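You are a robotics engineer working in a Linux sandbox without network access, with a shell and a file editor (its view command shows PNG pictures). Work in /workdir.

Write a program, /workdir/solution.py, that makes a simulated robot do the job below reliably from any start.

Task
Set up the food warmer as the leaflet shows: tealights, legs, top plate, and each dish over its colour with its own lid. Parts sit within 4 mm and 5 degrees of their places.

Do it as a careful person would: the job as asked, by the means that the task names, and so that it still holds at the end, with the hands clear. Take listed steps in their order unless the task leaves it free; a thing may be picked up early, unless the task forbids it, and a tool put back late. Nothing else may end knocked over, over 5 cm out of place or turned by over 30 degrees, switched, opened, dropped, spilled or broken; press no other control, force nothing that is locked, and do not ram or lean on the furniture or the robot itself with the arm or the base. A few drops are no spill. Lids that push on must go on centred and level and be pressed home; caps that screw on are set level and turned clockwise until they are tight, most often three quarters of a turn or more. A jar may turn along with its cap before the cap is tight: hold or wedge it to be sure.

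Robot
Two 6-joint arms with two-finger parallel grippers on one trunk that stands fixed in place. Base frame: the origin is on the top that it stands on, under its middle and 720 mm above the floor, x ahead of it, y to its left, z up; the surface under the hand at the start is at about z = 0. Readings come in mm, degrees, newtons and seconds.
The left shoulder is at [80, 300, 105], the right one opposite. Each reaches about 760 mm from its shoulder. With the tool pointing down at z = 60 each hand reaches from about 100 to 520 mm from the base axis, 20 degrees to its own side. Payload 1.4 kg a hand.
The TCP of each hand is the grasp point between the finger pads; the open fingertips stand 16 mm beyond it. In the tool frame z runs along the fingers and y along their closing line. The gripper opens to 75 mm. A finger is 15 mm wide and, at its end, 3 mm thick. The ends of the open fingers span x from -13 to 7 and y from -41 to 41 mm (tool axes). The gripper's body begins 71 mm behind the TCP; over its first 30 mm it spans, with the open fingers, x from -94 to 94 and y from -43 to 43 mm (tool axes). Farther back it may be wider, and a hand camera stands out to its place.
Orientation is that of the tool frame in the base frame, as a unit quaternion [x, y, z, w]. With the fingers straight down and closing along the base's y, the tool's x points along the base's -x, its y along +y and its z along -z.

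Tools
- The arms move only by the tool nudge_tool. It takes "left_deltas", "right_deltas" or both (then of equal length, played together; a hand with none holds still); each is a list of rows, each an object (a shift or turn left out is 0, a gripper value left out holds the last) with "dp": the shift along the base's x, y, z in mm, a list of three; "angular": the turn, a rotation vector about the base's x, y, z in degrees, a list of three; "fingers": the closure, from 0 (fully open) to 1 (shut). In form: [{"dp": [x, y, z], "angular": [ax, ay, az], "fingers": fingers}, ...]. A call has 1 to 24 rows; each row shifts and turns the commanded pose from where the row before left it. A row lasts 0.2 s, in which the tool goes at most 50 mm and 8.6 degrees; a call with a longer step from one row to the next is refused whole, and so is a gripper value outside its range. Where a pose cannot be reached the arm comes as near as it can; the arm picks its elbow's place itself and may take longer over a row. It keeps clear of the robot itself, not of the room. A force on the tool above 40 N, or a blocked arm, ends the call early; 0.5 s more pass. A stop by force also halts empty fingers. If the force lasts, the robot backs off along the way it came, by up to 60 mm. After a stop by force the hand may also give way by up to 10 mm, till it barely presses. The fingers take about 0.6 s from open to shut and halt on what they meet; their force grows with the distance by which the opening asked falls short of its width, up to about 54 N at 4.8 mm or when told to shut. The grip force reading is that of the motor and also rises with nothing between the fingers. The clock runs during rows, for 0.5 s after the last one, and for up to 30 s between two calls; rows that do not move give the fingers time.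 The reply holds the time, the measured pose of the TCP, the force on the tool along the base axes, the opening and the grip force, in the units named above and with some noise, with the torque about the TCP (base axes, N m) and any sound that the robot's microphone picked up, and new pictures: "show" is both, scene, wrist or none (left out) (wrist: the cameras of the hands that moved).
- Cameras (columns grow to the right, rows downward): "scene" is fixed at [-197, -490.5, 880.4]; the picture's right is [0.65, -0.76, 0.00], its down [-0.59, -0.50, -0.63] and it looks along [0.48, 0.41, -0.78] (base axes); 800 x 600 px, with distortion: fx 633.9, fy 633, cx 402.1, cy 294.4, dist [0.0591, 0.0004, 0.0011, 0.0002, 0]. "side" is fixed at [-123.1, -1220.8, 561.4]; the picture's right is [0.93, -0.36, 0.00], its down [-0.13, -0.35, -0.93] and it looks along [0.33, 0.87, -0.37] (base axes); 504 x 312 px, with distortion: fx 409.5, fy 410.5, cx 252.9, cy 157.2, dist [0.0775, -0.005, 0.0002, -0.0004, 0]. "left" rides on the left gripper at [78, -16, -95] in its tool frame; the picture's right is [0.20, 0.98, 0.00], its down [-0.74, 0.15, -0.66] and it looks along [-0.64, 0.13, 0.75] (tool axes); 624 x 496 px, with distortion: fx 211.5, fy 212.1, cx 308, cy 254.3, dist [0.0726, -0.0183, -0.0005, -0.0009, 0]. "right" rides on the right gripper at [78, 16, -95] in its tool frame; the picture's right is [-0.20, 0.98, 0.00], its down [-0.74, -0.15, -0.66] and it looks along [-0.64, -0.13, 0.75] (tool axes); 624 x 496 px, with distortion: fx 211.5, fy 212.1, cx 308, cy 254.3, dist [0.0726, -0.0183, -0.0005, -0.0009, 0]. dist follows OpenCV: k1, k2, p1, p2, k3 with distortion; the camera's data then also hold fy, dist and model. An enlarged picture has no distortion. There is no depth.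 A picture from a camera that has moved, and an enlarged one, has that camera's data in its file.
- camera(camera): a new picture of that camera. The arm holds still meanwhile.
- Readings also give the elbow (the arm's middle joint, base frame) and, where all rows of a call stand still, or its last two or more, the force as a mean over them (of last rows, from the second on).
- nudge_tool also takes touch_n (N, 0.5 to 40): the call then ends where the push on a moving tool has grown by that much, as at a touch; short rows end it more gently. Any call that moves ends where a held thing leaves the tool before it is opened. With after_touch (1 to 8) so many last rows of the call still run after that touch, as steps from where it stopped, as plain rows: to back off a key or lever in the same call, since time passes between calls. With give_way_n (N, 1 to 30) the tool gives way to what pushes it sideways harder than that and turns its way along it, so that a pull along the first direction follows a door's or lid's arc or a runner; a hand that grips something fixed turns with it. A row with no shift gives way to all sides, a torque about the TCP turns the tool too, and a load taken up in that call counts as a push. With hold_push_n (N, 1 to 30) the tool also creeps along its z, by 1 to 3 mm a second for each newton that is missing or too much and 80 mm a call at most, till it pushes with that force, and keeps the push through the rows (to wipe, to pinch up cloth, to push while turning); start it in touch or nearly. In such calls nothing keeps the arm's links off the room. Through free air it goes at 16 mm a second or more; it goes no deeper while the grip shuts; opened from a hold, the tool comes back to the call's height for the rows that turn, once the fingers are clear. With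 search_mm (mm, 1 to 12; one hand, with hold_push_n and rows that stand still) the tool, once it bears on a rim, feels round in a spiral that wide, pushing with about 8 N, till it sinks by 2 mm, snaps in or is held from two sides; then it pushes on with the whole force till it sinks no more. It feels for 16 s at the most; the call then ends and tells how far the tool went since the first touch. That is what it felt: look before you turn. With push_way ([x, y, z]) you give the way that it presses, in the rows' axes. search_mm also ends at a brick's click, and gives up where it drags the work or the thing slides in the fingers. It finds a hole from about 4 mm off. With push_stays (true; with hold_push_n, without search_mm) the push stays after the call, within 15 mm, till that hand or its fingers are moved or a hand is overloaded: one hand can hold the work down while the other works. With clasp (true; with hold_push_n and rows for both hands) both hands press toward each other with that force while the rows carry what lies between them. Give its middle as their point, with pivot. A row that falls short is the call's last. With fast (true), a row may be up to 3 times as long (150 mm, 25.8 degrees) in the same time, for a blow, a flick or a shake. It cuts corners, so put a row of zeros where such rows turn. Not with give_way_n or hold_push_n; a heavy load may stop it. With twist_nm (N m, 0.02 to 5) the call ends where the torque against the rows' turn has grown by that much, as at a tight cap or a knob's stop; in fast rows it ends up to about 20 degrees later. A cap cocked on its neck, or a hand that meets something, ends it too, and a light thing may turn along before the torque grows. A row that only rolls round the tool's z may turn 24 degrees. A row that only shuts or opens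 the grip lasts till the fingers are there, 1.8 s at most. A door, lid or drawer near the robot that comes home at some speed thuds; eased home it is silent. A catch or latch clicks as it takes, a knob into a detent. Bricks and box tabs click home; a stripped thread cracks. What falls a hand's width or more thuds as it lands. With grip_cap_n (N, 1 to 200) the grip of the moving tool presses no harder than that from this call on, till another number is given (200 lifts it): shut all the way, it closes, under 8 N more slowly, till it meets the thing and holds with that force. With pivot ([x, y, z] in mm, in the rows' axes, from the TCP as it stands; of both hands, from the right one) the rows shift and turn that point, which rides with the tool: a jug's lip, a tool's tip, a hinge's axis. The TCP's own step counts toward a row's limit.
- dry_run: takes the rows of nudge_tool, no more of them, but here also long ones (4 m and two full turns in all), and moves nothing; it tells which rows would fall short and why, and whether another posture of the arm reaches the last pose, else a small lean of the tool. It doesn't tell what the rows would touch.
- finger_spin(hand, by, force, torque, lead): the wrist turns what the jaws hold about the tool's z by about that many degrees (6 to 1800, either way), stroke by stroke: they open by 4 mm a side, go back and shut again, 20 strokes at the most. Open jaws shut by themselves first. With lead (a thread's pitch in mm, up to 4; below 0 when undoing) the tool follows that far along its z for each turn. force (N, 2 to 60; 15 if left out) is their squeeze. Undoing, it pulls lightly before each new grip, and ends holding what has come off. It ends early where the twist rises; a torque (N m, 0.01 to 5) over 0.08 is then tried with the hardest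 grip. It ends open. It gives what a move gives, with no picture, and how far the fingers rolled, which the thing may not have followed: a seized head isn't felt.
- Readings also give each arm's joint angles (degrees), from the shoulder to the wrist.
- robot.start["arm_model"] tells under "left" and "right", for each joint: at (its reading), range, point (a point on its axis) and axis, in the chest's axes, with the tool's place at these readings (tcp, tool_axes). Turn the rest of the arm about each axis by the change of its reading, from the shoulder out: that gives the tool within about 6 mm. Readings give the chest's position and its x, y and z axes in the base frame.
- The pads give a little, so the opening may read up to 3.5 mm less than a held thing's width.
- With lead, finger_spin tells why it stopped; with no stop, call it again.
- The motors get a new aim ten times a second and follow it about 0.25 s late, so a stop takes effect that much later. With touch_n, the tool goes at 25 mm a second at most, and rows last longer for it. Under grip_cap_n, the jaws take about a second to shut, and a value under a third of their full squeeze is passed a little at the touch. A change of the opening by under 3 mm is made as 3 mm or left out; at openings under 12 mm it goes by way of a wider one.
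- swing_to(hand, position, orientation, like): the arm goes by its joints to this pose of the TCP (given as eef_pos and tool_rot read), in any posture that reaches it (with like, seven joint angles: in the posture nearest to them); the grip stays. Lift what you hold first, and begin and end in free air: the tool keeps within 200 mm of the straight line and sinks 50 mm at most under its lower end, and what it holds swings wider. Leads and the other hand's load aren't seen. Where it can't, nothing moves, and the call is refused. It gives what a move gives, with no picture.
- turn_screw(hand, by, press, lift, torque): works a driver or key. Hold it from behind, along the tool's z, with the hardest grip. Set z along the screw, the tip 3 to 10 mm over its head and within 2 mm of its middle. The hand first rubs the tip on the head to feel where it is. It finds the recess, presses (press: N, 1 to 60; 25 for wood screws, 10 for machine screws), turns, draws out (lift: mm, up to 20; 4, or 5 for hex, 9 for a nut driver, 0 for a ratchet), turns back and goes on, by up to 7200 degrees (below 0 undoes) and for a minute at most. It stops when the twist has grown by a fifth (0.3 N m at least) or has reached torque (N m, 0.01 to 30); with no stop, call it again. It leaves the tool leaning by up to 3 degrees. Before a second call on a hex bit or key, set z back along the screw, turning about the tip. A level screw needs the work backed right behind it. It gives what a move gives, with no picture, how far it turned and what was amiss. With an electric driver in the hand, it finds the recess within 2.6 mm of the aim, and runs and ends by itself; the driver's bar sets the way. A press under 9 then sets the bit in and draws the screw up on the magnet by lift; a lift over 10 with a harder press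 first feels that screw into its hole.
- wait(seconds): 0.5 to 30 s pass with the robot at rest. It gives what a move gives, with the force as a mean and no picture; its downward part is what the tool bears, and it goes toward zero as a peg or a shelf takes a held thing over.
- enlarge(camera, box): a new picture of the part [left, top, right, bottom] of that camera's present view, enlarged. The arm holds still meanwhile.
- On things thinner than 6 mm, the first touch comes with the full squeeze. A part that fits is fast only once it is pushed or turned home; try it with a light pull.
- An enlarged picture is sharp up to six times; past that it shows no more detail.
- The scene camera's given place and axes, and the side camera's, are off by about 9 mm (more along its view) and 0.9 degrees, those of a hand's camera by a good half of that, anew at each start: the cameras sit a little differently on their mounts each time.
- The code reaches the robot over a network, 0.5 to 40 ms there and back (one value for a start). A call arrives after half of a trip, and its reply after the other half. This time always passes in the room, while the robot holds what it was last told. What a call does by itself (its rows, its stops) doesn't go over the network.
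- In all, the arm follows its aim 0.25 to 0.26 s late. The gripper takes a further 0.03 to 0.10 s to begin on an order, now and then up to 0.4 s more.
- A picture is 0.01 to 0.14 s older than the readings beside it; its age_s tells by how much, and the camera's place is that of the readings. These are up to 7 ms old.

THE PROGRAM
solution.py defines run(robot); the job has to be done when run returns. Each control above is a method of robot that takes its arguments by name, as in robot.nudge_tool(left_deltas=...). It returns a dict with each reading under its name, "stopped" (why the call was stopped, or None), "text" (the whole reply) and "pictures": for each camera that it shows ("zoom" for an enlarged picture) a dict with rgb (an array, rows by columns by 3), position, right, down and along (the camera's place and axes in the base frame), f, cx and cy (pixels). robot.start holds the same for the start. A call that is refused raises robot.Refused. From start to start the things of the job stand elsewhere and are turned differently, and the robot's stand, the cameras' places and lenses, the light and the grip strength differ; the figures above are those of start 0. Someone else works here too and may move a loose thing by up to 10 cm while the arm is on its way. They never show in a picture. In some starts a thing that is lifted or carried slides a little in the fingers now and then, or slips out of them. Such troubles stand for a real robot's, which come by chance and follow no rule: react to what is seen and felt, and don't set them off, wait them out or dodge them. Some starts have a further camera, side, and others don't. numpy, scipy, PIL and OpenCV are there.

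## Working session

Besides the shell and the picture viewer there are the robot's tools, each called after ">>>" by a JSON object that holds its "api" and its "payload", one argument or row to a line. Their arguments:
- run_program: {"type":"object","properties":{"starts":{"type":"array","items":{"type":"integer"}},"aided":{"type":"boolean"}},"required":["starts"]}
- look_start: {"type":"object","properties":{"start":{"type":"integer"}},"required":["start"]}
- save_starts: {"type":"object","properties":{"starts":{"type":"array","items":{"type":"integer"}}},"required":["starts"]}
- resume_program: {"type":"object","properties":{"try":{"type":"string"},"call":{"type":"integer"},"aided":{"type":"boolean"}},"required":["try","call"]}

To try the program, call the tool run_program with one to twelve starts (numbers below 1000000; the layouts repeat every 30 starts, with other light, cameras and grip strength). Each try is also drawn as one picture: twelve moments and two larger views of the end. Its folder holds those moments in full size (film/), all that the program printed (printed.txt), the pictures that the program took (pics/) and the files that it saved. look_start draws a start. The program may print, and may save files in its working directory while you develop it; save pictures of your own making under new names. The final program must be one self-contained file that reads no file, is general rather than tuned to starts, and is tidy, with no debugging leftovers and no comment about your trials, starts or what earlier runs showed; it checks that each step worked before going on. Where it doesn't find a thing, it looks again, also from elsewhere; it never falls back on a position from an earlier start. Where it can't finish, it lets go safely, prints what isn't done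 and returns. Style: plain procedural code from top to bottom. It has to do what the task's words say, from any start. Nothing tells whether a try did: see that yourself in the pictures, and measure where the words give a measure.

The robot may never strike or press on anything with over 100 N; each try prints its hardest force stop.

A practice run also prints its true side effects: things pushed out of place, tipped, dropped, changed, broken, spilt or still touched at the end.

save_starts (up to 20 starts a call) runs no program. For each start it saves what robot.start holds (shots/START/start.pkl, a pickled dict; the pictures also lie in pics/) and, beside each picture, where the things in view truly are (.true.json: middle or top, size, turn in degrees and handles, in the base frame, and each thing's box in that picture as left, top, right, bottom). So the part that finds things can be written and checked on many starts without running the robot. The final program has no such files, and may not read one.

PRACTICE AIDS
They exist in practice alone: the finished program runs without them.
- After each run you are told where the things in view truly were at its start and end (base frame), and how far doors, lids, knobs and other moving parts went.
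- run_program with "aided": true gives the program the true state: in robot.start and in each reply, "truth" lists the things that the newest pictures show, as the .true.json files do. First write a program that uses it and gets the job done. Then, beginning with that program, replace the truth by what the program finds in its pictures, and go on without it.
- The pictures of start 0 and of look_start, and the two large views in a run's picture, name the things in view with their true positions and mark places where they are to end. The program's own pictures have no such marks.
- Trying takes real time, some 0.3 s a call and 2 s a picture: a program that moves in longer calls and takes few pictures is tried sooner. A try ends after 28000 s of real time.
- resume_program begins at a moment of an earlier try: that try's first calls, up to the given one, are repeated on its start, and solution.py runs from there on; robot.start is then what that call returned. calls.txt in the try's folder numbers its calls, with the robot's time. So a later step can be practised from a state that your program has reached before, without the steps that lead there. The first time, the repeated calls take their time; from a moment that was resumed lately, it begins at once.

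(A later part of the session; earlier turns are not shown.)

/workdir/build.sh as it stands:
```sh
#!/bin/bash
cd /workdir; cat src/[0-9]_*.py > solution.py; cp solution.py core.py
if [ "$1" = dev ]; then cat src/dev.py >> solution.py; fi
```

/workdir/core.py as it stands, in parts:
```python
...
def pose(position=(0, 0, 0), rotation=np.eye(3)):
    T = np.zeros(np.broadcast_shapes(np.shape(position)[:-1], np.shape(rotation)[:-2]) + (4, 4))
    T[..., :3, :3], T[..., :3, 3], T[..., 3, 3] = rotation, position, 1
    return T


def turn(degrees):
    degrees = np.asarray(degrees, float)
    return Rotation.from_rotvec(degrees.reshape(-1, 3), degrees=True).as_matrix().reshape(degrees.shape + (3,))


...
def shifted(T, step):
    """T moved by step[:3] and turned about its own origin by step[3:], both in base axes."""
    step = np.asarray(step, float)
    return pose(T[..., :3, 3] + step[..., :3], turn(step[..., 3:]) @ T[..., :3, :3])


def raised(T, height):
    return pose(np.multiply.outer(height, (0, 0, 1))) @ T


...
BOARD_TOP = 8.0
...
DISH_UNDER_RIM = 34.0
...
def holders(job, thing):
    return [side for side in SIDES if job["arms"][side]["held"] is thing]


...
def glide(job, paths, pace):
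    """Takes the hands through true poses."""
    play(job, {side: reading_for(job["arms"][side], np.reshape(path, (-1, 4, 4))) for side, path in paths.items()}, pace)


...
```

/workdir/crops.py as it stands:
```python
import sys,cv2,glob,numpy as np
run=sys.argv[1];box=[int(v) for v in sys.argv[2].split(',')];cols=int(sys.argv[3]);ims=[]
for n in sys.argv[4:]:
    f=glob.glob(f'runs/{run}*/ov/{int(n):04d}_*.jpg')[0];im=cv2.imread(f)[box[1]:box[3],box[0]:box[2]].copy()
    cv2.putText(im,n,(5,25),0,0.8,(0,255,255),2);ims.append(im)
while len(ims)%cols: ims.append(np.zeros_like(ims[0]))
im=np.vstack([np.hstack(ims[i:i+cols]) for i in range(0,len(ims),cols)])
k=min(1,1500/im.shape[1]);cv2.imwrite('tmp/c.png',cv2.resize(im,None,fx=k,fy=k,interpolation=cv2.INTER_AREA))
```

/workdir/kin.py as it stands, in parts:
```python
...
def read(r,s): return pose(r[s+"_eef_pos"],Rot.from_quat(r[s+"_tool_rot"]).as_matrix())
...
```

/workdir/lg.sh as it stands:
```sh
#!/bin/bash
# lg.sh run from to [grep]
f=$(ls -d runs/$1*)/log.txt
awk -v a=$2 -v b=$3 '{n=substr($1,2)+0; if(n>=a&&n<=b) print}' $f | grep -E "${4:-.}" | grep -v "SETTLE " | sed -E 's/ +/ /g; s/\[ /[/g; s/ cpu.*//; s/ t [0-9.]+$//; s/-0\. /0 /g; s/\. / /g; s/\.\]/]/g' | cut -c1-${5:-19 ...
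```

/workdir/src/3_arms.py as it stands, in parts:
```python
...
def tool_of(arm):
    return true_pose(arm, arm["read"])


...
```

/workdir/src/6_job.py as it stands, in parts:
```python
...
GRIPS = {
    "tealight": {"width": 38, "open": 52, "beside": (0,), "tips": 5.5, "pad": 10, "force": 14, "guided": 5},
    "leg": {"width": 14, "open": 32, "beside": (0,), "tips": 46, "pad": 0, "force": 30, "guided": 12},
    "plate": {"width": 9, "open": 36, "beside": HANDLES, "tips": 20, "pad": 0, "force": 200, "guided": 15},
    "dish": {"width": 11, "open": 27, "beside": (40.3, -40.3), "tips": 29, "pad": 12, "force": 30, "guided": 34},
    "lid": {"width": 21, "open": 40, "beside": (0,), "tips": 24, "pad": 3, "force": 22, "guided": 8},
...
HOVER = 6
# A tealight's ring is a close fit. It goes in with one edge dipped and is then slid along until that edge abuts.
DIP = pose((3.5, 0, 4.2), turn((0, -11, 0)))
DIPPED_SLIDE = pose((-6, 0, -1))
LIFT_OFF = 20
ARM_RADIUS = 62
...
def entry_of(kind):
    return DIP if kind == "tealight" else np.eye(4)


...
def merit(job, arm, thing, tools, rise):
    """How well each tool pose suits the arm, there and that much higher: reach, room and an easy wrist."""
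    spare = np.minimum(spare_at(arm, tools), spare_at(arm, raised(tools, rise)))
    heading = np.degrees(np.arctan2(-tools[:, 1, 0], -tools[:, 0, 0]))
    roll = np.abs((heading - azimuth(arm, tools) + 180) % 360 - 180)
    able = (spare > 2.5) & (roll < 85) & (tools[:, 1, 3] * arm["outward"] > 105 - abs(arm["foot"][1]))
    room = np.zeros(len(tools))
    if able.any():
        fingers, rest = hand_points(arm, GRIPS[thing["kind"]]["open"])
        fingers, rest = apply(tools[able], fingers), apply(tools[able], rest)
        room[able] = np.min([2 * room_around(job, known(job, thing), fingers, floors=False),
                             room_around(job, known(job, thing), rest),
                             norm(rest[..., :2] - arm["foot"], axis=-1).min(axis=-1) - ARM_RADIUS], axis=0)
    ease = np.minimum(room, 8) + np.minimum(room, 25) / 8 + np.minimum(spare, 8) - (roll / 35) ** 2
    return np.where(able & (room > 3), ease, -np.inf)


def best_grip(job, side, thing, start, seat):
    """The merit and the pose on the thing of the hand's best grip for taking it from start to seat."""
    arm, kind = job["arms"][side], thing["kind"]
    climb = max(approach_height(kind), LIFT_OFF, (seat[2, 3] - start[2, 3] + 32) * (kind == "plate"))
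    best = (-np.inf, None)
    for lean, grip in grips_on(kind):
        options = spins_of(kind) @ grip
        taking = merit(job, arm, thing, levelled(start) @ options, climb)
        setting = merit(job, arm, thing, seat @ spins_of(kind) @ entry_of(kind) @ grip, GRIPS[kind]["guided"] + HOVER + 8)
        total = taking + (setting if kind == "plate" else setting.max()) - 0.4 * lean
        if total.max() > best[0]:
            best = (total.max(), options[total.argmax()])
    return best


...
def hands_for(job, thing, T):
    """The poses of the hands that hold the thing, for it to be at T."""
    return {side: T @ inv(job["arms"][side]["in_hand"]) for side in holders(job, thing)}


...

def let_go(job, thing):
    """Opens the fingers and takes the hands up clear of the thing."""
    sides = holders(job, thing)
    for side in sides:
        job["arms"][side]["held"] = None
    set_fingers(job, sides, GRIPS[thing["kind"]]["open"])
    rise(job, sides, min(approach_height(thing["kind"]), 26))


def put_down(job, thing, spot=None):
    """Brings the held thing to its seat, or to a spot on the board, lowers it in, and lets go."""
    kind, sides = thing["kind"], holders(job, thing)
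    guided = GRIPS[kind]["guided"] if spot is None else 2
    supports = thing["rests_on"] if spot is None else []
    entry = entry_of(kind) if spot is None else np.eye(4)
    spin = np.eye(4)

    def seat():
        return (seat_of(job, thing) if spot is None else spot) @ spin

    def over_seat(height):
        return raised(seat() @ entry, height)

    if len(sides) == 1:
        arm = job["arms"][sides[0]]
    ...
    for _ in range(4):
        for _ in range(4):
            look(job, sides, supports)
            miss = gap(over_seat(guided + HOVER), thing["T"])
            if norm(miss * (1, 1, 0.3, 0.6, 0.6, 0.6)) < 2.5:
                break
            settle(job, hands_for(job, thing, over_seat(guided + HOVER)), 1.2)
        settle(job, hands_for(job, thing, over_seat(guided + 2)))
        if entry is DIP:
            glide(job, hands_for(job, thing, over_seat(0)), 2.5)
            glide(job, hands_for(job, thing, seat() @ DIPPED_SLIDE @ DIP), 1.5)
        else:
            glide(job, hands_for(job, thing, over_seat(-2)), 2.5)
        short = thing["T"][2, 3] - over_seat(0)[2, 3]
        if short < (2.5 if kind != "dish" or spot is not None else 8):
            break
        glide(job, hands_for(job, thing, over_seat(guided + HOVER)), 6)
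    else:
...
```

```bash
cd /workdir; ./lg.sh 013_start0 20 400 "PICK|PUT|LET|INST|!!!!|seated|look tea|SEARCH|STOP" 170 | head -90
```

```text
[21] INSTALL tealight 3
[21] PICK tealight 3 left at [470.4 42 30.4] lean 24 roll 32
[28] look tealight 3 [474.7 42.2 8 ] yaw 0.0 tilt 0.0 change [0.2 0.2 0 0 0 0 ] TRUE [473.0, 40.0] foot 8.0 yaw -90.0 tilt 0
[38] look tealight 3 [472.2 44 21.8] yaw 0.1 tilt 1.1 change [0 -0.3 -0.4 0.6 0.1 0 ] TRUE [471.0, 42.0] foot 22.0 yaw -90.0 tilt 1
[38] PUT_DOWN tealight 3 spot [240 60 8] yaw 90.0 tilt 0.0
[41] look tealight 3 [238.3 63.1 20.7] yaw -48.1 tilt 1.0 change [-0.1 2.3 -0.6 -0.5 -0.8 -0.1] TRUE [238.0, 62.0] foot 21.0 yaw -138.0 tilt 1
[44] look tealight 3 [238.9 60.2 15.5] yaw -48.0 tilt 0.9 change [-0.3 -0.1 0 -0.5 -0.4 0 ] TRUE [238.0, 59.0] foot 15.0 yaw -138.0 tilt 0
[49] LET_GO tealight 3 [240.5 60.6 8.3] yaw -48.1 tilt 0.1 left at [238 63.4 30.5] lean 23 roll 5
[52] look tealight 3 [240.2 60.4 8.3] yaw -48.1 tilt 0.5 change [-0.4 -0.2 0.3 0 -0.5 0 ] TRUE [240.0, 59.0] foot 8.0 yaw -138.0 tilt 0
[52] seated? tealight 3 True [0.5 0.3 0.5]
[52] PICK tealight 3 right at [240.2 60.4 29.5] lean 0 roll 2
[59] look tealight 3 [241.3 59.2 8 ] yaw -48.1 tilt 0.0 change [1.1 -1.2 0 0 0 0 ] TRUE [240.0, 59.0] foot 8.0 yaw -138.0 tilt 0
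[65] look tealight 3 [240.8 58.6 25.2] yaw 66.2 tilt 1.6 change [0.1 0.5 -0.3 -0.8 0.8 0.1] TRUE [239.0, 58.0] foot 26.0 yaw -138.0 tilt 0
[65] PUT_DOWN tealight 3 seat [243.7 -287.9 22 ] yaw 0.3 tilt 0.0
[69] look tealight 3 [242.9 -287.2 40.5] yaw -23.9 tilt 12.7 change [-3.4 2.1 1.8 -0.6 -1.5 -0.1] TRUE [238.0, -287.0] foot 35.0 yaw 131.0 tilt 12
[72] look tealight 3 [248.6 -288.7 38 ] yaw -23.9 tilt 11.6 change [0.3 -0.1 -0.2 -0.2 -0.4 -0.1] TRUE [243.0, -288.0] foot 34.0 yaw 132.0 tilt 11
[79] LET_GO tealight 3 [244.7 -286.7 26.3] yaw -23.3 tilt 11.4 right at [239.8 -284.9 48.1] lean 11 roll -28
[82] look tealight 3 [244.2 -287 22.3] yaw -23.5 tilt 1.0 change [0 0.3 0.4 -0.6 -0.7 0 ] TRUE [241.0, -287.0] foot 22.0 yaw 132.0 tilt 0
[82] seated? tealight 3 True [0.2 0.4 1 ]
[82] seated? tealight 3 True [0.2 0 0 ]
[82] INSTALLED tealight 3 True
[82] INSTALL tealight 2
[82] PICK tealight 2 left at [473.6 114.1 29.5] lean 0 roll -72
[89] look tealight 2 [474.4 114.5 8 ] yaw 0.0 tilt 0.0 change [0.8 0.5 0 0 0 0 ] TRUE [473.0, 112.0] foot 8.0 yaw -90.0 tilt 0
[100] look tealight 2 [474 114.8 25.6] yaw -96.2 tilt 0.9 change [0.7 -0.9 -0.4 0.3 0.5 0 ] TRUE [473.0, 112.0] foot 26.0 yaw -90.0 tilt 0
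[100] PUT_DOWN tealight 2 spot [220 80 8] yaw 90.0 tilt 0.0
[104] look tealight 2 [218.8 79.8 19.6] yaw -54.0 tilt 0.3 change [-0.3 -0.6 -0.5 0.2 0.2 0 ] TRUE [218.0, 79.0] foot 19.0 yaw -47.0 tilt 1
[108] LET_GO tealight 2 [219.8 79.7 8.1] yaw -53.9 tilt 0.3 left at [219 80.5 30.9] lean 1 roll 0
[111] look tealight 2 [219.6 79.8 7.7] yaw -53.9 tilt 0.6 change [-0.2 0.2 -0.3 0.5 0.4 0 ] TRUE [218.0, 78.0] foot 8.0 yaw -47.0 tilt 0
[111] seated? tealight 2 True [0.5 -0.3 0.6]
[111] PICK tealight 2 right at [219.6 79.8 29.5] lean 0 roll -1
[118] look tealight 2 [220.2 79.3 8 ] yaw -53.9 tilt 0.0 change [0.6 -0.6 0 0 0 0 ] TRUE [218.0, 78.0] foot 8.0 yaw -47.0 tilt 0
[125] look tealight 2 [221.1 81.7 29.5] yaw 66.1 tilt 0.6 change [0.9 0.8 0.3 0 0.6 0 ] TRUE [219.0, 81.0] foot 30.0 yaw -47.0 tilt 0
[125] PUT_DOWN tealight 2 seat [243.7 -189.7 22 ] yaw 0.4 tilt 0.0
[129] look tealight 2 [245.1 -186.5 41.3] yaw 30.4 tilt 12.2 change [-2.2 1.2 1 -0.2 -1.4 0.2] TRUE [240.0, -188.0] foot 38.0 yaw -83.0 tilt 12
[131] look tealight 2 [247.7 -189 37.2] yaw 29.7 tilt 10.8 change [0.3 0 0 -0.1 0 -0.1] TRUE [242.0, -191.0] foot 34.0 yaw -83.0 tilt 10
[136] LET_GO tealight 2 [244.4 -188.6 25 ] yaw 30.3 tilt 11.6 right at [240.6 -190.4 45.3] lean 11 roll -1
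[139] look tealight 2 [243.1 -189.5 22.3] yaw 30.4 tilt 1.6 change [-0.4 -0.4 0.4 0.7 -1.4 0 ] TRUE [241.0, -190.0] foot 22.0 yaw -83.0 tilt 0
[139] seated? tealight 2 True [1.5 0.4 1.6]
[139] seated? tealight 2 True [1.5 0 0 ]
[139] INSTALLED tealight 2 True
[139] INSTALL tealight 1
[139] PICK tealight 1 left at [367.2 326.6 30.5] lean 20 roll 1
[145] look tealight 1 [371.4 327.2 8 ] yaw -0.0 tilt 0.0 change [0.9 0.3 0 0 0 0 ] TRUE [371.0, 325.0] foot 8.0 yaw -90.0 tilt 0
[153] look tealight 1 [370.5 327.6 25.2] yaw 5.8 tilt 0.6 change [-0.4 0.2 -0.2 -0.4 0.2 0 ] TRUE [370.0, 326.0] foot 25.0 yaw -90.0 tilt 1
[153] PUT_DOWN tealight 1 seat [245 -91.7 21.9] yaw -0.3 tilt 0.0
[157] look tealight 1 [246 -95.7 35.2] yaw -67.0 tilt 11.5 change [-0.4 0.9 -5 0 -0.8 -0.2] TRUE [244.0, -95.0] foot 31.0 yaw -163.0 tilt 10
[166] LET_GO tealight 1 [243.3 -90.5 27.1] yaw -65.9 tilt 10.7 left at [240.8 -84.4 49 ] lean 30 roll -1
[169] look tealight 1 [244.5 -89.7 25.7] yaw -65.9 tilt 6.6 change [1.6 1.7 3.8 -0.8 -6.5 0 ] TRUE [243.0, -92.0] foot 21.0 yaw -163.0 tilt 8
[169] seated? tealight 1 False [2.5 3.8 6.6]
[169] seated? tealight 1 False [2.5 3.8 6.6]
[169] PICK tealight 1 right at [244.5 -89.7 47.2] lean 0 roll 5
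[176] look tealight 1 [244.8 -92.3 25.7] yaw -65.9 tilt 6.6 change [0.3 -2.6 0 0 0 0 ] TRUE [243.0, -92.0] foot 21.0 yaw -163.0 tilt 8
[187] look tealight 1 [244.4 -92.9 41.9] yaw 54.5 tilt 7.1 change [0.5 -0.1 0 0.3 -0.8 0.1] TRUE [243.0, -93.0] foot 37.0 yaw -162.0 tilt 8
[187] PUT_DOWN tealight 1 seat [242.9 -91.3 21.9] yaw 0.3 tilt 0.0
[190] look tealight 1 [243.7 -89.9 37.9] yaw 48.5 tilt 11.9 change [-0.6 -0.3 0.1 0.5 -1.1 0.2] TRUE [242.0, -91.0] foot 32.0 yaw -169.0 tilt 11
[195] LET_GO tealight 1 [244.7 -88.3 26.5] yaw 48.0 tilt 11.4 right at [245 -91 47.5] lean 10 roll -0
[198] look tealight 1 [244.9 -88.6 27.2] yaw 48.3 tilt 10.7 change [1.9 2.4 5.3 7.9 -7.2 0 ] TRUE [243.0, -89.0] foot 21.0 yaw -169.0 tilt 10
[198] seated? tealight 1 False [3.2 5.3 10.7]
[198] seated? tealight 1 False [3.2 5.3 10.7]
[198] PICK tealight 1 right at [244.9 -88.6 48.7] lean 0 roll -1
[202] look tealight 1 [244.9 -88.1 27.2] yaw 48.3 tilt 10.7 change [-0.1 0.5 0 0 0 0 ] TRUE [243.0, -89.0] foot 21.0 yaw -169.0 tilt 10
[207] look tealight 1 [243.3 -88.6 44.2] yaw 48.4 tilt 9.7 change [0 0.1 -0.8 0 0.7 0 ] TRUE [241.0, -90.0] foot 38.0 yaw -168.0 tilt 10
[207] PUT_DOWN tealight 1 seat [243.1 -91.1 21.9] yaw 0.3 tilt 0.0
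[210] look tealight 1 [244 -88 38.8] yaw 54.3 tilt 10.9 change [-0.5 -0.3 -0.1 0.3 0.4 0 ] TRUE [242.0, -90.0] foot 33.0 yaw -162.0 tilt 10
[217] LET_GO tealight 1 [245.8 -88.7 26.6] yaw 54.3 tilt 12.2 right at [245.5 -89.2 47.4] lean 2 roll 6
[220] look tealight 1 [243.3 -90.1 27.6] yaw 54.4 tilt 5.5 change [0.5 1.1 5.7 4.1 -3.8 0 ] TRUE [243.0, -89.0] foot 21.0 yaw -162.0 tilt 9
[220] seated? tealight 1 False [1.3 5.7 5.5]
[220] seated? tealight 1 False [1.3 5.7 5.5]
[220] PICK tealight 1 right at [243.3 -90.1 49.1] lean 0 roll -0
[224] look tealight 1 [243.4 -89.7 27.6] yaw 54.4 tilt 5.5 change [0.1 0.4 0 0 0 0 ] TRUE [243.0, -89.0] foot 21.0 yaw -162.0 tilt 9
[230] look tealight 1 [242.7 -90.6 43.6] yaw 48.1 tilt 6.6 change [0.6 0.6 -0.3 0.7 -1.3 -0.1] TRUE [242.0, -91.0] foot 37.0 yaw -163.0 tilt 9
[230] PUT_DOWN tealight 1 seat [243.1 -91.2 21.9] yaw 0.3 tilt 0.0
[233] look tealight 1 [245 -88.7 39.4] yaw 48.4 tilt 11.5 change [-0.8 0 0.3 0.4 -0.5 0.1] TRUE [244.0, -89.0] foot 31.0 yaw -163.0 tilt 13
[239] LET_GO tealight 1 [244.8 -88.3 28.6] yaw 48.3 tilt 12.2 right at [244.2 -90.4 48.9] lean 4 roll -0
[242] look tealight 1 [247.1 -88.1 27.4] yaw 48.6 tilt 12.1 change [4 3.1 5.5 6.4 -10.2 0 ] TRUE [245.0, -89.0] foot 21.0 yaw -163.0 tilt 11
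[242] seated? tealight 1 False [5 5.5 12.1]
[242] seated? tealight 1 False [5 5.5 12.1]
[242] PICK tealight 1 right at [247.1 -88.1 48.9] lean 0 roll 0
[246] look tealight 1 [247.2 -87.9 27.4] yaw 48.6 tilt 12.1 change [0.1 0.1 0 0 0 0 ] TRUE [245.0, -89.0] foot 21.0 yaw -163.0 tilt 11
[253] look tealight 1 [246.8 -88.6 43.4] yaw 48.6 tilt 11.2 change [0.5 0 -0.5 0.3 0.3 0 ] TRUE [244.0, -90.0] foot 38.0 yaw -163.0 tilt 10
[253] PUT_DOWN tealight 1 seat [242.8 -91.1 21.9] yaw 0.3 tilt 0.0
[256] look tealight 1 [245 -88.3 38.8] yaw 54.4 tilt 11.1 change [-0.9 0.4 0 0.3 0 0.2] TRUE [243.0, -90.0] foot 33.0 yaw -157.0 tilt 10
[261] LET_GO tealight 1 [244.8 -89.3 26.2] yaw 54.0 tilt 11.8 right at [245.4 -89.6 45.9] lean 3 roll 6
[264] look tealight 1 [243.5 -90.9 27.2] yaw 54.4 tilt 6.0 change [0.6 0.3 5.3 3.8 -4.6 0 ] TRUE [243.0, -91.0] foot 21.0 yaw -158.0 tilt 8
[264] seated? tealight 1 False [0.7 5.3 6 ]
[264] seated? tealight 1 False [0.7 5.3 6 ]
[264] PICK tealight 1 right at [243.5 -90.9 48.7] lean 0 roll -0
[268] look tealight 1 [243.4 -90.4 27.2] yaw 54.4 tilt 6.0 change [-0.1 0.5 0 0 0 0 ] TRUE [243.0, -91.0] foot 21.0 yaw -158.0 tilt 8
[273] look tealight 1 [242.7 -89.2 43.5] yaw 48.8 tilt 6.0 change [-0.1 0.7 0 -0.1 -0.6 0 ] TRUE [242.0, -90.0] foot 38.0 yaw -157.0 tilt 8
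```

```bash
cd /workdir && ./lg.sh 013_start2 20 400 "PICK|PUT|LET|INST|!!!!|seated|SEARCH|STOP" 170 | head -50
```

```text
[21] INSTALL tealight 2
[21] PICK tealight 2 left at [470.9 39.3 30.4] lean 16 roll -46
[35] PUT_DOWN tealight 2 spot [200 30 8] yaw 90.0 tilt 0.0
[51] LET_GO tealight 2 [200.4 29.5 8.6] yaw -60.1 tilt 0.3 left at [199.3 32.1 30 ] lean 15 roll 2
[54] seated? tealight 2 True [0.7 0.3 0.8]
[54] PICK tealight 2 right at [200.7 30.1 29.5] lean 0 roll -1
[66] PUT_DOWN tealight 2 seat [238.2 -291.3 21.9] yaw -0.2 tilt 0.0
[78] LET_GO tealight 2 [239.7 -291 26.4] yaw -23.7 tilt 11.1 right at [235.9 -289.7 45.8] lean 10 roll -27
[81] seated? tealight 2 True [0.5 0.8 1.1]
[81] seated? tealight 2 True [0.5 0 0 ]
[81] INSTALLED tealight 2 True
[81] INSTALL tealight 3
[81] PICK tealight 3 left at [471.4 109.2 29.5] lean 0 roll -71
[96] PUT_DOWN tealight 3 spot [280 50 8] yaw 90.0 tilt 0.0
[112] LET_GO tealight 3 [280.5 49.9 8.1] yaw -36.3 tilt 0.2 left at [280.8 49.9 28.7] lean 1 roll 12
[115] seated? tealight 3 True [1.1 -0.1 0.2]
[115] PICK tealight 3 right at [280.7 50.9 29.5] lean 0 roll 2
[127] PUT_DOWN tealight 3 seat [239.2 -193.4 21.9] yaw -0.1 tilt 0.0
[140] LET_GO tealight 3 [238.5 -191.6 25.4] yaw 30.4 tilt 11.2 right at [236 -193.1 46.6] lean 10 roll -1
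[143] seated? tealight 3 True [0.3 0.7 1.8]
[143] seated? tealight 3 True [0.3 0 0 ]
[143] INSTALLED tealight 3 True
[143] INSTALL tealight 1
[143] PICK tealight 1 left at [366.7 322.3 30.5] lean 20 roll 2
[154] PUT_DOWN tealight 1 seat [238.9 -94.5 21.9] yaw -0.1 tilt 0.0
[164] LET_GO tealight 1 [237.9 -96 25.4] yaw -66.3 tilt 11.1 left at [235.4 -89.5 46.5] lean 30 roll -1
[167] seated? tealight 1 True [0.4 0.6 1.7]
[167] seated? tealight 1 True [0.4 0 0 ]
[167] INSTALLED tealight 1 True
[167] INSTALL leg 2
[167] PICK leg 2 left at [440.3 212.8 70 ] lean 0 roll -77
[179] PUT_DOWN leg 2 spot [230 60 8] yaw 90.0 tilt 0.0
[187] LET_GO leg 2 [231 60.5 7.2] yaw 90.1 tilt 0.0 left at [231.3 61.3 68.7] lean 1 roll -36
[190] seated? leg 2 True [0.8 0.2 0.4]
[190] PICK leg 2 right at [230.7 60.2 70.4] lean 4 roll 25
[202] PUT_DOWN leg 2 seat [237.9 -350.8 21.9] yaw -0.2 tilt 0.0
[213] LET_GO leg 2 [238.9 -350.8 21.9] yaw -0.1 tilt 0.2 right at [237.6 -350.7 85 ] lean 3 roll 16
[216] seated? leg 2 True [0.6 0.1 0.4]
[216] seated? leg 2 True [0.6 0 0.3]
[216] INSTALLED leg 2 True
[216] INSTALL leg 1
[216] !!!! leg 1: no hand can get at the leg 1
[216] !!!! leg 1: no hand can get at the leg 1
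[216] !!!! leg 1: no hand can get at the leg 1
[216] !!!! leg 1: no hand can get at the leg 1
[216] !!!! leg 1: no hand can get at the leg 1
[216] !!!! leg 1: no hand can get at the leg 1
[216] !!!! leg 1: no hand can get at the leg 1
[216] !!!! leg 1: no hand can get at the leg 1
[216] INSTALLED leg 1 False
```

```bash
cd /workdir && ./lg.sh 013_start0 157 168 "\.l |\.r |settled" 170; echo; ./lg.sh 013_start0 190 197 "\.l |\.r |settled" 170; echo;  ./lg.sh 013_start0 210 219 "\.l |\.r |settled" 170; echo; ./lg.sh 013_start0 72 81 "\.l |\.r |settled" 170;  python3 crops.py 013_start0 430,300,830,640 3 157 169 176 190 198 220
```

```text
[158] .l n2 cmd [-1.5 -0.6 -1 0 0.8 0.7] got [-1 -0.8 -2 0.1 0.7 0.9] at [241.6 -91 58.5] F [-0.3 1.2 -1.3] op 36.6 g 12.9
[159] .l n2 cmd [-0.6 1.8 0 0 0 0 ] got [-0.3 1 -1.1 0.2 0 0 ] at [241.3 -90 57.4] F [-0.4 -1 -0.5] op 36.6 g 13.1
[160] .l n2 cmd [-0.3 0.8 1.1 0 0 0 ] got [-1.3 0.7 0.1 0.1 0.1 -0.2] at [240 -89.3 57.5] F [-0.1 -0.1 0.7] op 36.6 g 12.7
[161] .l n2 cmd [1 0 1 0 0 0] got [1.7 0.8 0.2 0 0.1 0.2] at [241.7 -88.5 57.7] F [0.5 -1.7 -0.1] op 36.9 g 13.3
[162] .l n2 cmd [-0.7 -0.8 0.8 0 0 0 ] got [-1.3 -0.2 0.7 0 0 -0.1] at [240.4 -88.7 58.4] F [0.1 -1 -1 ] op 36.9 g 13.5
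[163] .l n2 cmd [0.6 -0.6 0.1 0 0 0 ] got [0.5 -0.2 -0.5 0 0 0 ] at [240.9 -88.9 57.9] F [-0.4 -0.2 -1.1] op 36.9 g 13.5
[163] settled [0.2 -0.3 0.6 -0.2 0.2 0.2]
[164] .l n4 cmd [0.2 -0.3 -6.4 -0.1 0.2 0.2] got [1.6 -1.3 -0.8 -0.4 0.3 0.1] at [242.5 -90.2 57.1] F [0 -0.4 1 ] op 36.9 g 13.3
[165] .l n6 cmd [-2.5 5.5 -1 0 0 0 ] got [-2.5 5.2 -5 0.4 0.2 0 ] at [240 -85 52.1] F [1.3 -3.6 0.7] op 36.9 g 13.4
[166] .l n2 cmd [1.4 -1.2 1.6 0.1 0.3 -0.2] got [0.3 -0.2 0.4 0 0.2 0 ] at [240.3 -85.2 52.5] F [-1 -0.5 -0.5] op 36.9 g 13.2
[167] .l n3 cmd [0 0 0 0 0 0] got [1.8 -0.8 1.8 -0.4 0 0.2] at [242.1 -86 54.3] F [0.3 -0.6 0.8] op 51.9 g 0.1
[168] .l n6 cmd [2.1 -0.9 26.7 -0.4 0.1 0.1] got [1.3 -0.9 24.2 0 0.3 0 ] at [243.4 -86.9 78.5] F [-0.9 0.4 -2.9] op 51.9 g 0.0

[191] .r n3 cmd [1.1 0.7 -6 -0.5 1.2 -0.2] got [1 1.5 -3.9 -0.4 0.9 -0.3] at [244.6 -94.4 53.7] F [-1.4 0.2 -0.9] op 37.8 g 14.0
[192] .r n2 cmd [0.9 0.1 -0.8 0 0 0 ] got [1.1 0.2 -0.2 0.1 -0.2 0 ] at [245.7 -94.2 53.5] F [-0.5 0.6 0.3] op 37.8 g 13.9
[192] settled [-0.1 -0.1 -0.6 -0.2 0.3 0.2]
[193] .r n5 cmd [-0.2 -0.1 -7.6 -0.2 0.3 0.2] got [0.3 0.8 -7.4 0 0.5 0 ] at [246 -93.4 46.1] F [-1 -0.5 0.9] op 37.8 g 14.2
[194] .r n6 cmd [-4 -4.5 -1 0 0 0 ] got [-1.1 -1.2 0.2 0.4 -0.3 0 ] at [244.9 -94.6 46.3] F [1.5 0.6 2 ] op 37.5 g 11.6
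[195] .r n3 cmd [3.4 4.2 1.4 0.6 -0.1 -0.2] got [0 0.3 0 0 0.1 0 ] at [244.9 -94.3 46.3] F [-1.5 -0.7 0.6] op 37.5 g 12.1
[196] .r n3 cmd [0 0 0 0 0 0] got [-0.5 0.8 0.6 0.2 0.2 0 ] at [244.4 -93.5 46.9] F [-0.3 0.2 0.2] op 51.6 g 0.0
[197] .r n6 cmd [-0.4 1.2 25.1 0.1 0.3 0 ] got [0.6 -0.2 22 -0.3 0.5 -0.1] at [245 -93.7 68.9] F [0.1 -0.2 -0.6] op 51.6 g 0.0

[211] .r n2 cmd [0.2 0.2 -5.9 -0.3 -0.4 0 ] got [-0.2 0.6 -3.7 0.1 -0.4 0.3] at [243.7 -91.4 55.1] F [0 -0.9 -0.4] op 36.6 g 13.4
[212] .r n2 cmd [1 -1 -2.1 0 0 0 ] got [1.4 -0.1 -1.6 0.1 -0.2 0 ] at [245.1 -91.5 53.5] F [-0.6 0 1.5] op 36.6 g 13.2
[213] .r n2 cmd [-0.5 -0.9 -0.5 0 0 0 ] got [-1.4 -1.7 -2 -0.3 0.3 0.2] at [243.7 -93.2 51.5] F [0.4 -0.2 0.4] op 36.6 g 12.9
[214] .r n2 cmd [1 0.9 1.6 0 0 0 ] got [0.8 1 1.2 0.1 -0.1 0 ] at [244.5 -92.2 52.7] F [-1.3 -0.9 0.4] op 36.6 g 12.6
[214] settled [0.2 -0.1 0.4 0 0.1 -0.5]
[215] .r n4 cmd [0.2 -0.1 -6.6 0 0.1 -0.5] got [0.7 0.1 -6 0.3 -0.1 -0.3] at [245.2 -92.1 46.7] F [-0.5 1 0.2] op 36.6 g 12.8
[216] .r n6 cmd [-3.5 -4.9 -1 0 0 0 ] got [-0.3 -1 -0.3 0.6 -0.6 -0.1] at [244.9 -93.1 46.4] F [0.6 0.5 1.7] op 36.6 g 13.0
[217] .r n3 cmd [3.8 4.1 1.3 0.9 -0.8 0 ] got [0.4 0 0.1 0.3 0.3 0 ] at [245.3 -93.1 46.5] F [-2.1 0.2 0.2] op 36.6 g 13.7
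[218] .r n3 cmd [0 0 0 0 0 0] got [0.2 -0.6 -0.1 -0.3 -0.3 0 ] at [245.5 -93.7 46.4] F [-1.2 -1 -0.4] op 51.6 g 0.1
[219] .r n6 cmd [0.7 -0.5 24.5 0 0 0 ] got [0.7 -0.3 22.5 -0.4 0.3 0 ] at [246.2 -94 68.9] F [-0.3 0.6 -1.3] op 51.6 g 0.0

[73] .r n2 cmd [-1 -0.2 -4.7 0.5 0.4 0.4] got [0.9 -0.3 -3.1 0.7 0.5 0.4] at [241.8 -287.4 54.1] F [-0.3 0.1 0.7] op 36.9 g 12.2
[74] .r n2 cmd [-1.9 0.1 -1.6 0 0 0 ] got [-2.4 0.4 -2.9 0.1 0.3 0 ] at [239.4 -287 51.2] F [0.7 -0.5 0.7] op 36.9 g 13.0
[75] .r n2 cmd [0.6 -0.3 1.3 0 0 0 ] got [-0.3 -0.2 0.1 -0.1 0.1 0 ] at [239.1 -287.2 51.3] F [0.2 0.6 0.3] op 36.9 g 12.6
[76] .r n2 cmd [0.9 -0.1 1.3 0 0 0 ] got [0.5 -0.3 1.7 0 -0.1 0 ] at [239.6 -287.5 53 ] F [-1.1 0.3 -0.8] op 36.9 g 12.2
[76] settled [0.2 0.3 -0.5 -0.1 -0.4 0 ]
[77] .r n5 cmd [0.2 0.2 -7.5 -0.1 -0.4 0 ] got [1.4 0 -5.8 0 -0.5 0.1] at [241 -287.5 47.2] F [-0.1 0.8 0.1] op 36.9 g 12.8
[78] .r n6 cmd [-5.5 2.4 -1 0 0 0 ] got [-4.2 2.4 -1.7 -0.3 -0.3 0.1] at [236.8 -285.1 45.5] F [3.6 -1.2 1 ] op 36.9 g 12.7
[79] .r n2 cmd [2.5 -0.2 1 -0.2 -0.4 0.2] got [0.2 -0.1 0.1 0 0 0 ] at [237 -285.2 45.6] F [-0.7 0 -0.2] op 36.9 g 12.5
[80] .r n3 cmd [0 0 0 0 0 0] got [0.2 0 0.2 0 0 0 ] at [237.2 -285.2 45.8] F [-1.5 -0.8 -0.7] op 51.9 g 0.2
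[81] .r n6 cmd [0.6 -0.1 24.7 0 0 0 ] got [0.6 0.6 24 -0.1 0.2 0 ] at [237.8 -284.6 69.8] F [0.4 -0.7 -1 ] op 51.9 g 0.0
```

View /workdir/tmp/c.png

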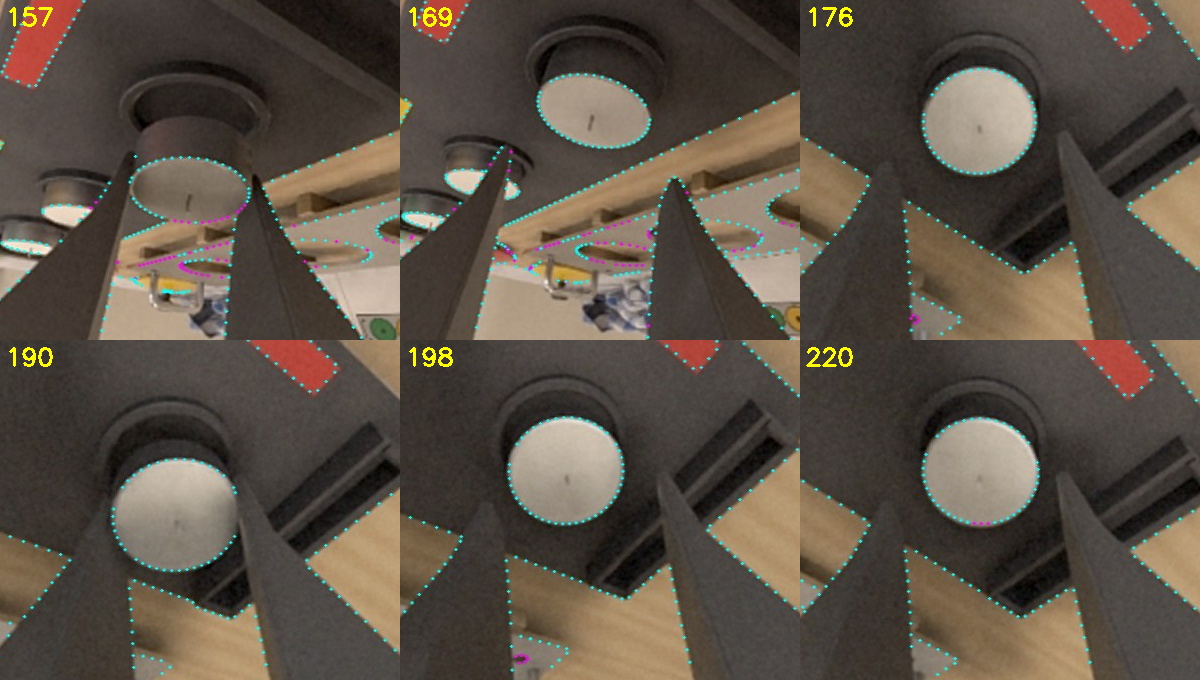

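```bash
cd /workdir && python3 - <<'EOF'
s=open('src/6_job.py').read()
s=s.replace('''DIP = pose((3.5, 0, 4.2), turn((0, -11, 0)))
DIPPED_SLIDE = pose((-6, 0, -1))
''','''DIP = pose((3.5, 0, 4.2), turn((0, -11, 0)))
''')
s=s.replace('(roll < 85)','(roll < 100)')
s=s.replace('''def put_down(job, thing, spot=None):''','''def relax(job, sides):
    """Commands the hands to where they are, so that they press on nothing."""
    glide(job, {side: tool_of(job["arms"][side]) for side in sides}, 3)


def lower(job, thing, goal):
    """Lowers the held thing with a few newtons at most. Tells how far above the goal it comes to rest."""
    for beyond in (1.5, 4, 6.5):
        glide(job, hands_for(job, thing, raised(goal, -beyond)), 2.5)
        if thing["T"][2, 3] - goal[2, 3] < 0.8:
            break
    relax(job, holders(job, thing))
    return thing["T"][2, 3] - goal[2, 3]


def slide_home(job, thing, seat):
    """Slides a dipped tealight along until its low edge abuts the ring."""
    start = thing["T"]
    for reach in (9, 13):
        glide(job, hands_for(job, thing, shifted(start, (*-reach * seat[:3, 0], 0, 0, 0))), 1.5)
        if (inv(seat) @ thing["T"])[0, 3] < -1:
            break
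    relax(job, holders(job, thing))


def put_down(job, thing, spot=None):''')
a=s.index('        if entry is DIP:\n'); b=s.index('    let_go(job, thing)\n    thing["T"] = seat()')
s=s[:a]+'''        if lower(job, thing, over_seat(release)) < 2.8:
            break
        glide(job, hands_for(job, thing, over_seat(guided + HOVER)), 6)
    else:
        raise RuntimeError(f"the {thing['name']} won't go in")
    if entry is DIP:
        slide_home(job, thing, seat())
'''+s[b:]
s=s.replace('''    entry = entry_of(kind) if spot is None else np.eye(4)
''','''    entry = entry_of(kind) if spot is None else np.eye(4)
    release = DISH_UNDER_RIM - GRIPS[kind]["tips"] if kind == "dish" and spot is None else 0
''')
s=s.replace('- 0.4 * lean\n','- (0.4 if seat[2, 3] < BOARD_TOP + 5 else 0.6) * lean\n')
open('src/6_job.py','w').write(s)
EOF
./build.sh dev; python3 fake.py | cut -c1-160 | sed 's/np.float64//g'
```

```text
    direct [-inf, (16.1)]
    grip left at [472.4  42.7  30.5] lean 16 roll -46 spare 10.5 room 6.0 8.0
    free left at [208.6  52.4  29. ] lean 16 roll -1 spare 17.5 room 30.0 35.0
    direct [-inf, (37.6)]
    grip right at [210.   50.   29.5] lean 0 roll -1 spare 21.2 room 40.0 36.0
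    free right at [ 232.2 -284.1   45.8] lean 11 roll -29 spare 10.0 room 16.0 73.0
tealight 1 True 38 303 3.5
    direct [(23.8), (8.7)]
    grip left at [473.  112.   29.5] lean 0 roll -72 spare 11.0 room 6.0 15.0
    free left at [240.  50.  28.] lean 0 roll 0 spare 28.3 room 19.0 34.0
    direct [(30.7), (38.2)]
    grip right at [240.   50.   29.5] lean 0 roll -3 spare 18.6 room 29.0 36.0
    free right at [ 232.7 -194.8   45.8] lean 11 roll -1 spare 12.5 room 35.0 72.0
tealight 2 True 75 585 3.3
    direct [(30.5), -inf]
    grip left at [371.  325.   29.5] lean 0 roll 85 spare 23.8 room 10.0 10.0
    free left at [237.1 -83.2  45.8] lean 11 roll -1 spare 20.5 room 20.0 66.0
tealight 3 True 95 733 0.6
    direct [-inf, -inf]
    grip left at [441. 215.  70.] lean 0 roll -77 spare 17.2 room 28.0 55.0
    free left at [220.   60.   68.5] lean 0 roll -34 spare 24.0 room 50.0 79.0
    direct [-inf, (30.5)]
    grip right at [220.   60.   70.4] lean 4 roll 24 spare 18.0 room 50.0 80.0
    free right at [ 241.  -348.    82.9] lean 4 roll 15 spare 17.1 room 25.0 79.0
leg 1 True 129 1004 1.9
    direct [(27.8), -inf]
    grip left at [441. 338.  70.] lean 0 roll 84 spare 18.6 room 61.0 66.0
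    free left at [241.  -32.   82.5] lean 0 roll 61 spare 14.6 room 25.0 75.0
leg 2 True 146 1120 1.8
    direct [(15.9), (26.9)]
    grip left at [406. -18.  56.] lean 22 roll 46 spare 21.1 room 88.0 9.0
    grip right at [ 406.  -362.    56.6] lean 8 roll 10 spare 29.3 room 29.0 13.0
    free left at [241.  -18.  131.5] lean 22 roll 64 spare 29.9 room 9.0 70.0
    free right at [ 241.  -362.   132.1] lean 8 roll 19 spare 15.5 room 4.0 80.0
plate True 162 1275 3.7
    direct [(28.2), (26.2)]
    grip left at [237.4 221.8  53. ] lean 0 roll -0 spare 16.4 room 29.0 59.0
    free left at [240.2  94.9  51.5] lean 0 roll 19 spare 25.1 room 50.0 21.0
    direct [(28.5), (35.4)]
    grip right at [181.4  71.7  53.4] lean 4 roll 0 spare 20.2 room 63.0 29.0
    free right at [202.4 -80.3 115.9] lean 4 roll 15 spare 17.9 room 16.0 35.0
red dish True 195 1526 6.9
    direct [(18.6), (15.1)]
    grip left at [354.4 244.4  53. ] lean 0 roll -1 spare 26.3 room 47.0 78.0
    free left at [240.2  94.9  51.5] lean 0 roll 19 spare 25.1 room 50.0 21.0
    direct [(18.7), (34.6)]
    grip right at [181.4  71.7  53.4] lean 4 roll 0 spare 20.2 room 63.0 29.0
    free right at [ 207.9 -167.   115.9] lean 4 roll 12 spare 17.1 room 16.0 42.0
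yellow dish True 229 1792 5.8
    direct [-inf, -inf]
    grip left at [258.5 353.3  53. ] lean 0 roll 3 spare 17.6 room 212.0 85.0
    free left at [240.2  94.9  51.5] lean 0 roll 19 spare 25.1 room 50.0 21.0
    direct [-inf, (32.2)]
    grip right at [181.7  72.5  53. ] lean 0 roll 0 spare 15.9 room 68.0 35.0
    free right at [ 268.  -258.1  115.5] lean 0 roll -53 spare 14.3 room 16.0 30.0
green dish True 264 2076 5.7
    direct [-inf, (35.1)]
    grip right at [ 330.8 -450.    48.4] lean 4 roll 23 spare 27.6 room 42.0 34.0
    free right at [240.9 -92.2 135.9] lean 4 roll -1 spare 13.1 room 14.0 55.0
red lid True 280 2185 0.5
    direct [-inf, (33.5)]
    grip right at [ 444.9 -449.8   48.4] lean 4 roll -51 spare 18.1 room 44.0 28.0
    free right at [ 240.8 -190.1  135.9] lean 4 roll -1 spare 13.1 room 14.0 53.0
yellow lid True 296 2303 0.5
    direct [-inf, (33.9)]
    grip right at [ 217. -450.   48.] lean 0 roll 8 spare 18.4 room 42.0 28.0
    free right at [ 241.  -288.   135.5] lean 0 roll -16 spare 9.2 room 14.0 50.0
green lid True 312 2411 0.5
```

>>> {"api": "run_program", "payload": {
  "starts": [0,2],
  "aided": true
}}

```text
start 0: the program ran to its end; ended at 549 s after 347 calls; force stops 0; side effects: warmer top is still touched; picture: runs/014_start0/film.png
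truly, at the start (base frame, mm): warmer leg middle [441.0, 215.0, 53.0], turned 0.0 degrees; warmer leg middle [441.0, 338.0, 53.0], turned 0.0 degrees; top plate middle [406.0, -190.0, 40.0], turned -90.0 degrees; tealight middle [473.0, 40.0, 16.0], turned -90.0 degrees; red dish middle [221.0, 185.0, 27.0], turned -90.0 degrees; red dish lid middle [331.0, -450.0, 29.0], turned -90.0 degrees; tealight middle [473.0, 112.0, 16.0], turned -90.0 degrees; yellow dish middle [346.0, 205.0, 27.0], turned -90.0 degrees; yellow dish lid middle [445.0, -450.0, 29.0], turned -90.0 degrees; tealight middle [371.0, 325.0, 16.0], turned -90.0 degrees; green dish middle [271.0, 315.0, 27.0], turned -90.0 degrees; green dish lid middle [217.0, -450.0, 29.0], turned -90.0 degrees; warmer base middle [241.0, -190.0, 21.0], turned -90.0 degrees; warmer parts board middle [331.0, -60.0, 10.0], turned -90.0 degrees; blue drying cloth middle [602.0, -497.0, 22.0], its own corners [[544.0, -388.0, 1.0], [603.0, -503.0, 1.0], [513.0, -625.0, 13.0], [666.0, -511.0, 1.0]], 18% lying open; food warmer leaflet middle [601.0, -48.0, 133.0], turned -90.0 degrees
truly, at the end (base frame, mm): warmer leg middle [240.0, -348.0, 67.0], turned -90.0 degrees; warmer leg middle [240.0, -32.0, 67.0], turned -90.0 degrees; top plate middle [244.0, -237.0, 118.0], turned -106.0 degrees; tealight middle [240.0, -288.0, 30.0], turned 97.0 degrees; red dish middle [221.0, 185.0, 27.0], turned -90.0 degrees; red dish lid middle [331.0, -450.0, 29.0], turned -90.0 degrees; tealight middle [241.0, -191.0, 30.0], turned -83.0 degrees; yellow dish middle [346.0, 205.0, 27.0], turned -90.0 degrees; yellow dish lid middle [445.0, -450.0, 29.0], turned -90.0 degrees; green dish middle [271.0, 315.0, 27.0],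 turned -90.0 degrees; green dish lid middle [217.0, -450.0, 29.0], turned -90.0 degrees; warmer base middle [241.0, -190.0, 21.0], turned -90.0 degrees; warmer parts board middle [331.0, -60.0, 10.0], turned -90.0 degrees; blue drying cloth middle [602.0, -497.0, 22.0], its own corners [[544.0, -388.0, 1.0], [603.0, -503.0, 1.0], [513.0, -625.0, 13.0], [666.0, -511.0, 1.0]], 18% lying open
plate: the plate slipped out
plate: the leg 2 isn't where it was
plate: the plate can't be set down as it is held
plate: the plate can't be set down as it is held
plate: the plate can't be set down as it is held
plate: the plate can't be set down as it is held
plate: the plate can't be set down as it is held
plate: the plate can't be set down as it is held
ay(job, {side: reading_for(job["arms"][side], np.reshape(path, (-1, 4, 4))) for side, path in paths.items()}, pace)
    ~~~~^^^^^^^^^^^^^^^^^^^^^^^^^^^^^^^^^^^^^^^^^^^^^^^^^^^^^^^^^^^^^^^^^^^^^^^^^^^^^^^^^^^^^^^^^^^^^^^^^^^^^^^^^^^^^^^^^
  File "solution.py", line 863, in play
    nudge(job, {side: part[first:first + 24] for side, part in rows.items()})
    ~~~~~^^^^^^^^^^^^^^^^^^^^^^^^^^^^^^^^^^^^^^^^^^^^^^^^^^^^^^^^^^^^^^^^^^^^
  File "solution.py", line 844, in nudge
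    raise RuntimeError(f"the arm stopped: {reply['stopped'] or 'out of reach'}")
RuntimeError: the arm stopped: out of reach

start 2: the program ran to its end; ended at 1079 s after 728 calls; force stops 0; side effects: warmer dish yellow is still touched; picture: runs/014_start2/film.png
truly, at the start (base frame, mm): warmer leg middle [441.0, 215.0, 53.0], turned 0.0 degrees; warmer leg middle [441.0, 338.0, 53.0], turned 0.0 degrees; top plate middle [406.0, -190.0, 40.0], turned -90.0 degrees; tealight middle [473.0, 40.0, 16.0], turned -90.0 degrees; red dish middle [221.0, 185.0, 27.0], turned -90.0 degrees; red dish lid middle [331.0, -450.0, 29.0], turned -90.0 degrees; tealight middle [473.0, 112.0, 16.0], turned -90.0 degrees; yellow dish middle [346.0, 205.0, 27.0], turned -90.0 degrees; yellow dish lid middle [445.0, -450.0, 29.0], turned -90.0 degrees; tealight middle [371.0, 325.0, 16.0], turned -90.0 degrees; green dish middle [271.0, 315.0, 27.0], turned -90.0 degrees; green dish lid middle [217.0, -450.0, 29.0], turned -90.0 degrees; warmer base middle [241.0, -190.0, 21.0], turned -90.0 degrees; warmer parts board middle [331.0, -60.0, 10.0], turned -90.0 degrees; blue drying cloth middle [602.0, -497.0, 22.0], its own corners [[544.0, -388.0, 1.0], [603.0, -503.0, 1.0], [513.0, -625.0, 13.0], [666.0, -511.0, 1.0]], 18% lying open; food warmer leaflet middle [599.0, -60.0, 133.0], turned -90.0 degrees
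truly, at the end (base frame, mm): warmer leg middle [242.0, -349.0, 67.0], turned -90.0 degrees; warmer leg middle [242.0, -33.0, 67.0], turned -90.0 degrees; top plate middle [243.0, -191.0, 117.0], turned -90.0 degrees; tealight middle [241.0, -289.0, 30.0], turned -164.0 degrees; red dish middle [241.0, -93.0, 86.0], turned -83.0 degrees; red dish lid middle [331.0, -450.0, 29.0], turned -90.0 degrees; tealight middle [242.0, -190.0, 30.0], turned -83.0 degrees; yellow dish middle [200.0, -453.0, 143.0], turned 152.0 degrees; yellow dish lid middle [445.0, -450.0, 29.0], turned -90.0 degrees; tealight middle [241.0, -93.0, 30.0], turned 112.0 degrees; green dish middle [271.0, 315.0, 27.0], turned -90.0 degrees; green dish lid middle [217.0, -450.0, 29.0], turned -90.0 degrees; warmer base middle [241.0, -190.0, 21.0], turned -90.0 degrees; warmer parts board middle [331.0, -60.0, 10.0], turned -90.0 degrees; blue drying cloth middle [602.0, -497.0, 22.0], its own corners [[544.0, -388.0, 1.0], [603.0, -503.0, 1.0], [513.0, -625.0, 13.0], [666.0, -511.0, 1.0]], 18% lying open
yellow dish: the yellow dish won't go in
yellow dish: the yellow dish won't go in
yellow dish: the yellow dish won't go in
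yellow dish: the yellow dish won't go in
yellow dish: the yellow dish won't go in
yellow dish: the yellow dish won't go in
yellow dish: the yellow dish won't go in
Not done: yellow dish, green dish, red lid, yellow lid, green lid
```

```bash
cd /workdir; for s in 0 2; do ./lg.sh 014_start$s 20 900 "INSTALLED|!!!!|seated.*False|SEARCH|STOP" 150 | head -50; echo; done
```

```text
[82] seated? tealight 3 False [1.7 1.1 4.9]
[82] seated? tealight 3 False [1.7 1.1 4.9]
[109] seated? tealight 3 False [8.5 6 10.2]
[109] seated? tealight 3 False [8.5 6 10.2]
[143] INSTALLED tealight 3 True
[205] INSTALLED tealight 2 True
[234] INSTALLED tealight 1 True
[289] INSTALLED leg 1 True
[321] INSTALLED leg 2 True
[341] STOP/TEXT stopped in row 8 (left hand): the held thing left the tool; the commanded pose is now the measured one ['stopped in row 8 (left hand):
[341] !!!! plate: the plate slipped out
[344] !!!! plate: the leg 2 isn't where it was
[344] !!!! plate: the plate can't be set down as it is held
[344] !!!! plate: the plate can't be set down as it is held
[344] !!!! plate: the plate can't be set down as it is held
[344] !!!! plate: the plate can't be set down as it is held
[344] !!!! plate: the plate can't be set down as it is held
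[344] !!!! plate: the plate can't be set down as it is held
[344] INSTALLED plate False
[347] STOP/TEXT None ['right hand out of reach, approached as far as the arm can: row 8 (row 8: joint 4 at its end (1 is at the shoulder); short by 5.

[84] seated? tealight 2 False [6 5.7 9.1]
[84] seated? tealight 2 False [6 5.7 9.1]
[110] INSTALLED tealight 2 True
[165] seated? tealight 3 False [8.1 6.5 8.5]
[165] seated? tealight 3 False [8.1 6.5 8.5]
[187] INSTALLED tealight 3 True
[215] INSTALLED tealight 1 True
[275] INSTALLED leg 2 True
[299] INSTALLED leg 1 True
[360] INSTALLED plate True
[410] INSTALLED red dish True
[432] seated? yellow dish False [3.3 0 0.8]
[482] !!!! yellow dish: the yellow dish won't go in
[524] !!!! yellow dish: the yellow dish won't go in
[563] !!!! yellow dish: the yellow dish won't go in
[604] !!!! yellow dish: the yellow dish won't go in
[644] !!!! yellow dish: the yellow dish won't go in
[685] !!!! yellow dish: the yellow dish won't go in
[726] !!!! yellow dish: the yellow dish won't go in
[726] INSTALLED yellow dish False
[728] !!!! Not done: yellow dish, green dish, red lid, yellow lid, green lid
```

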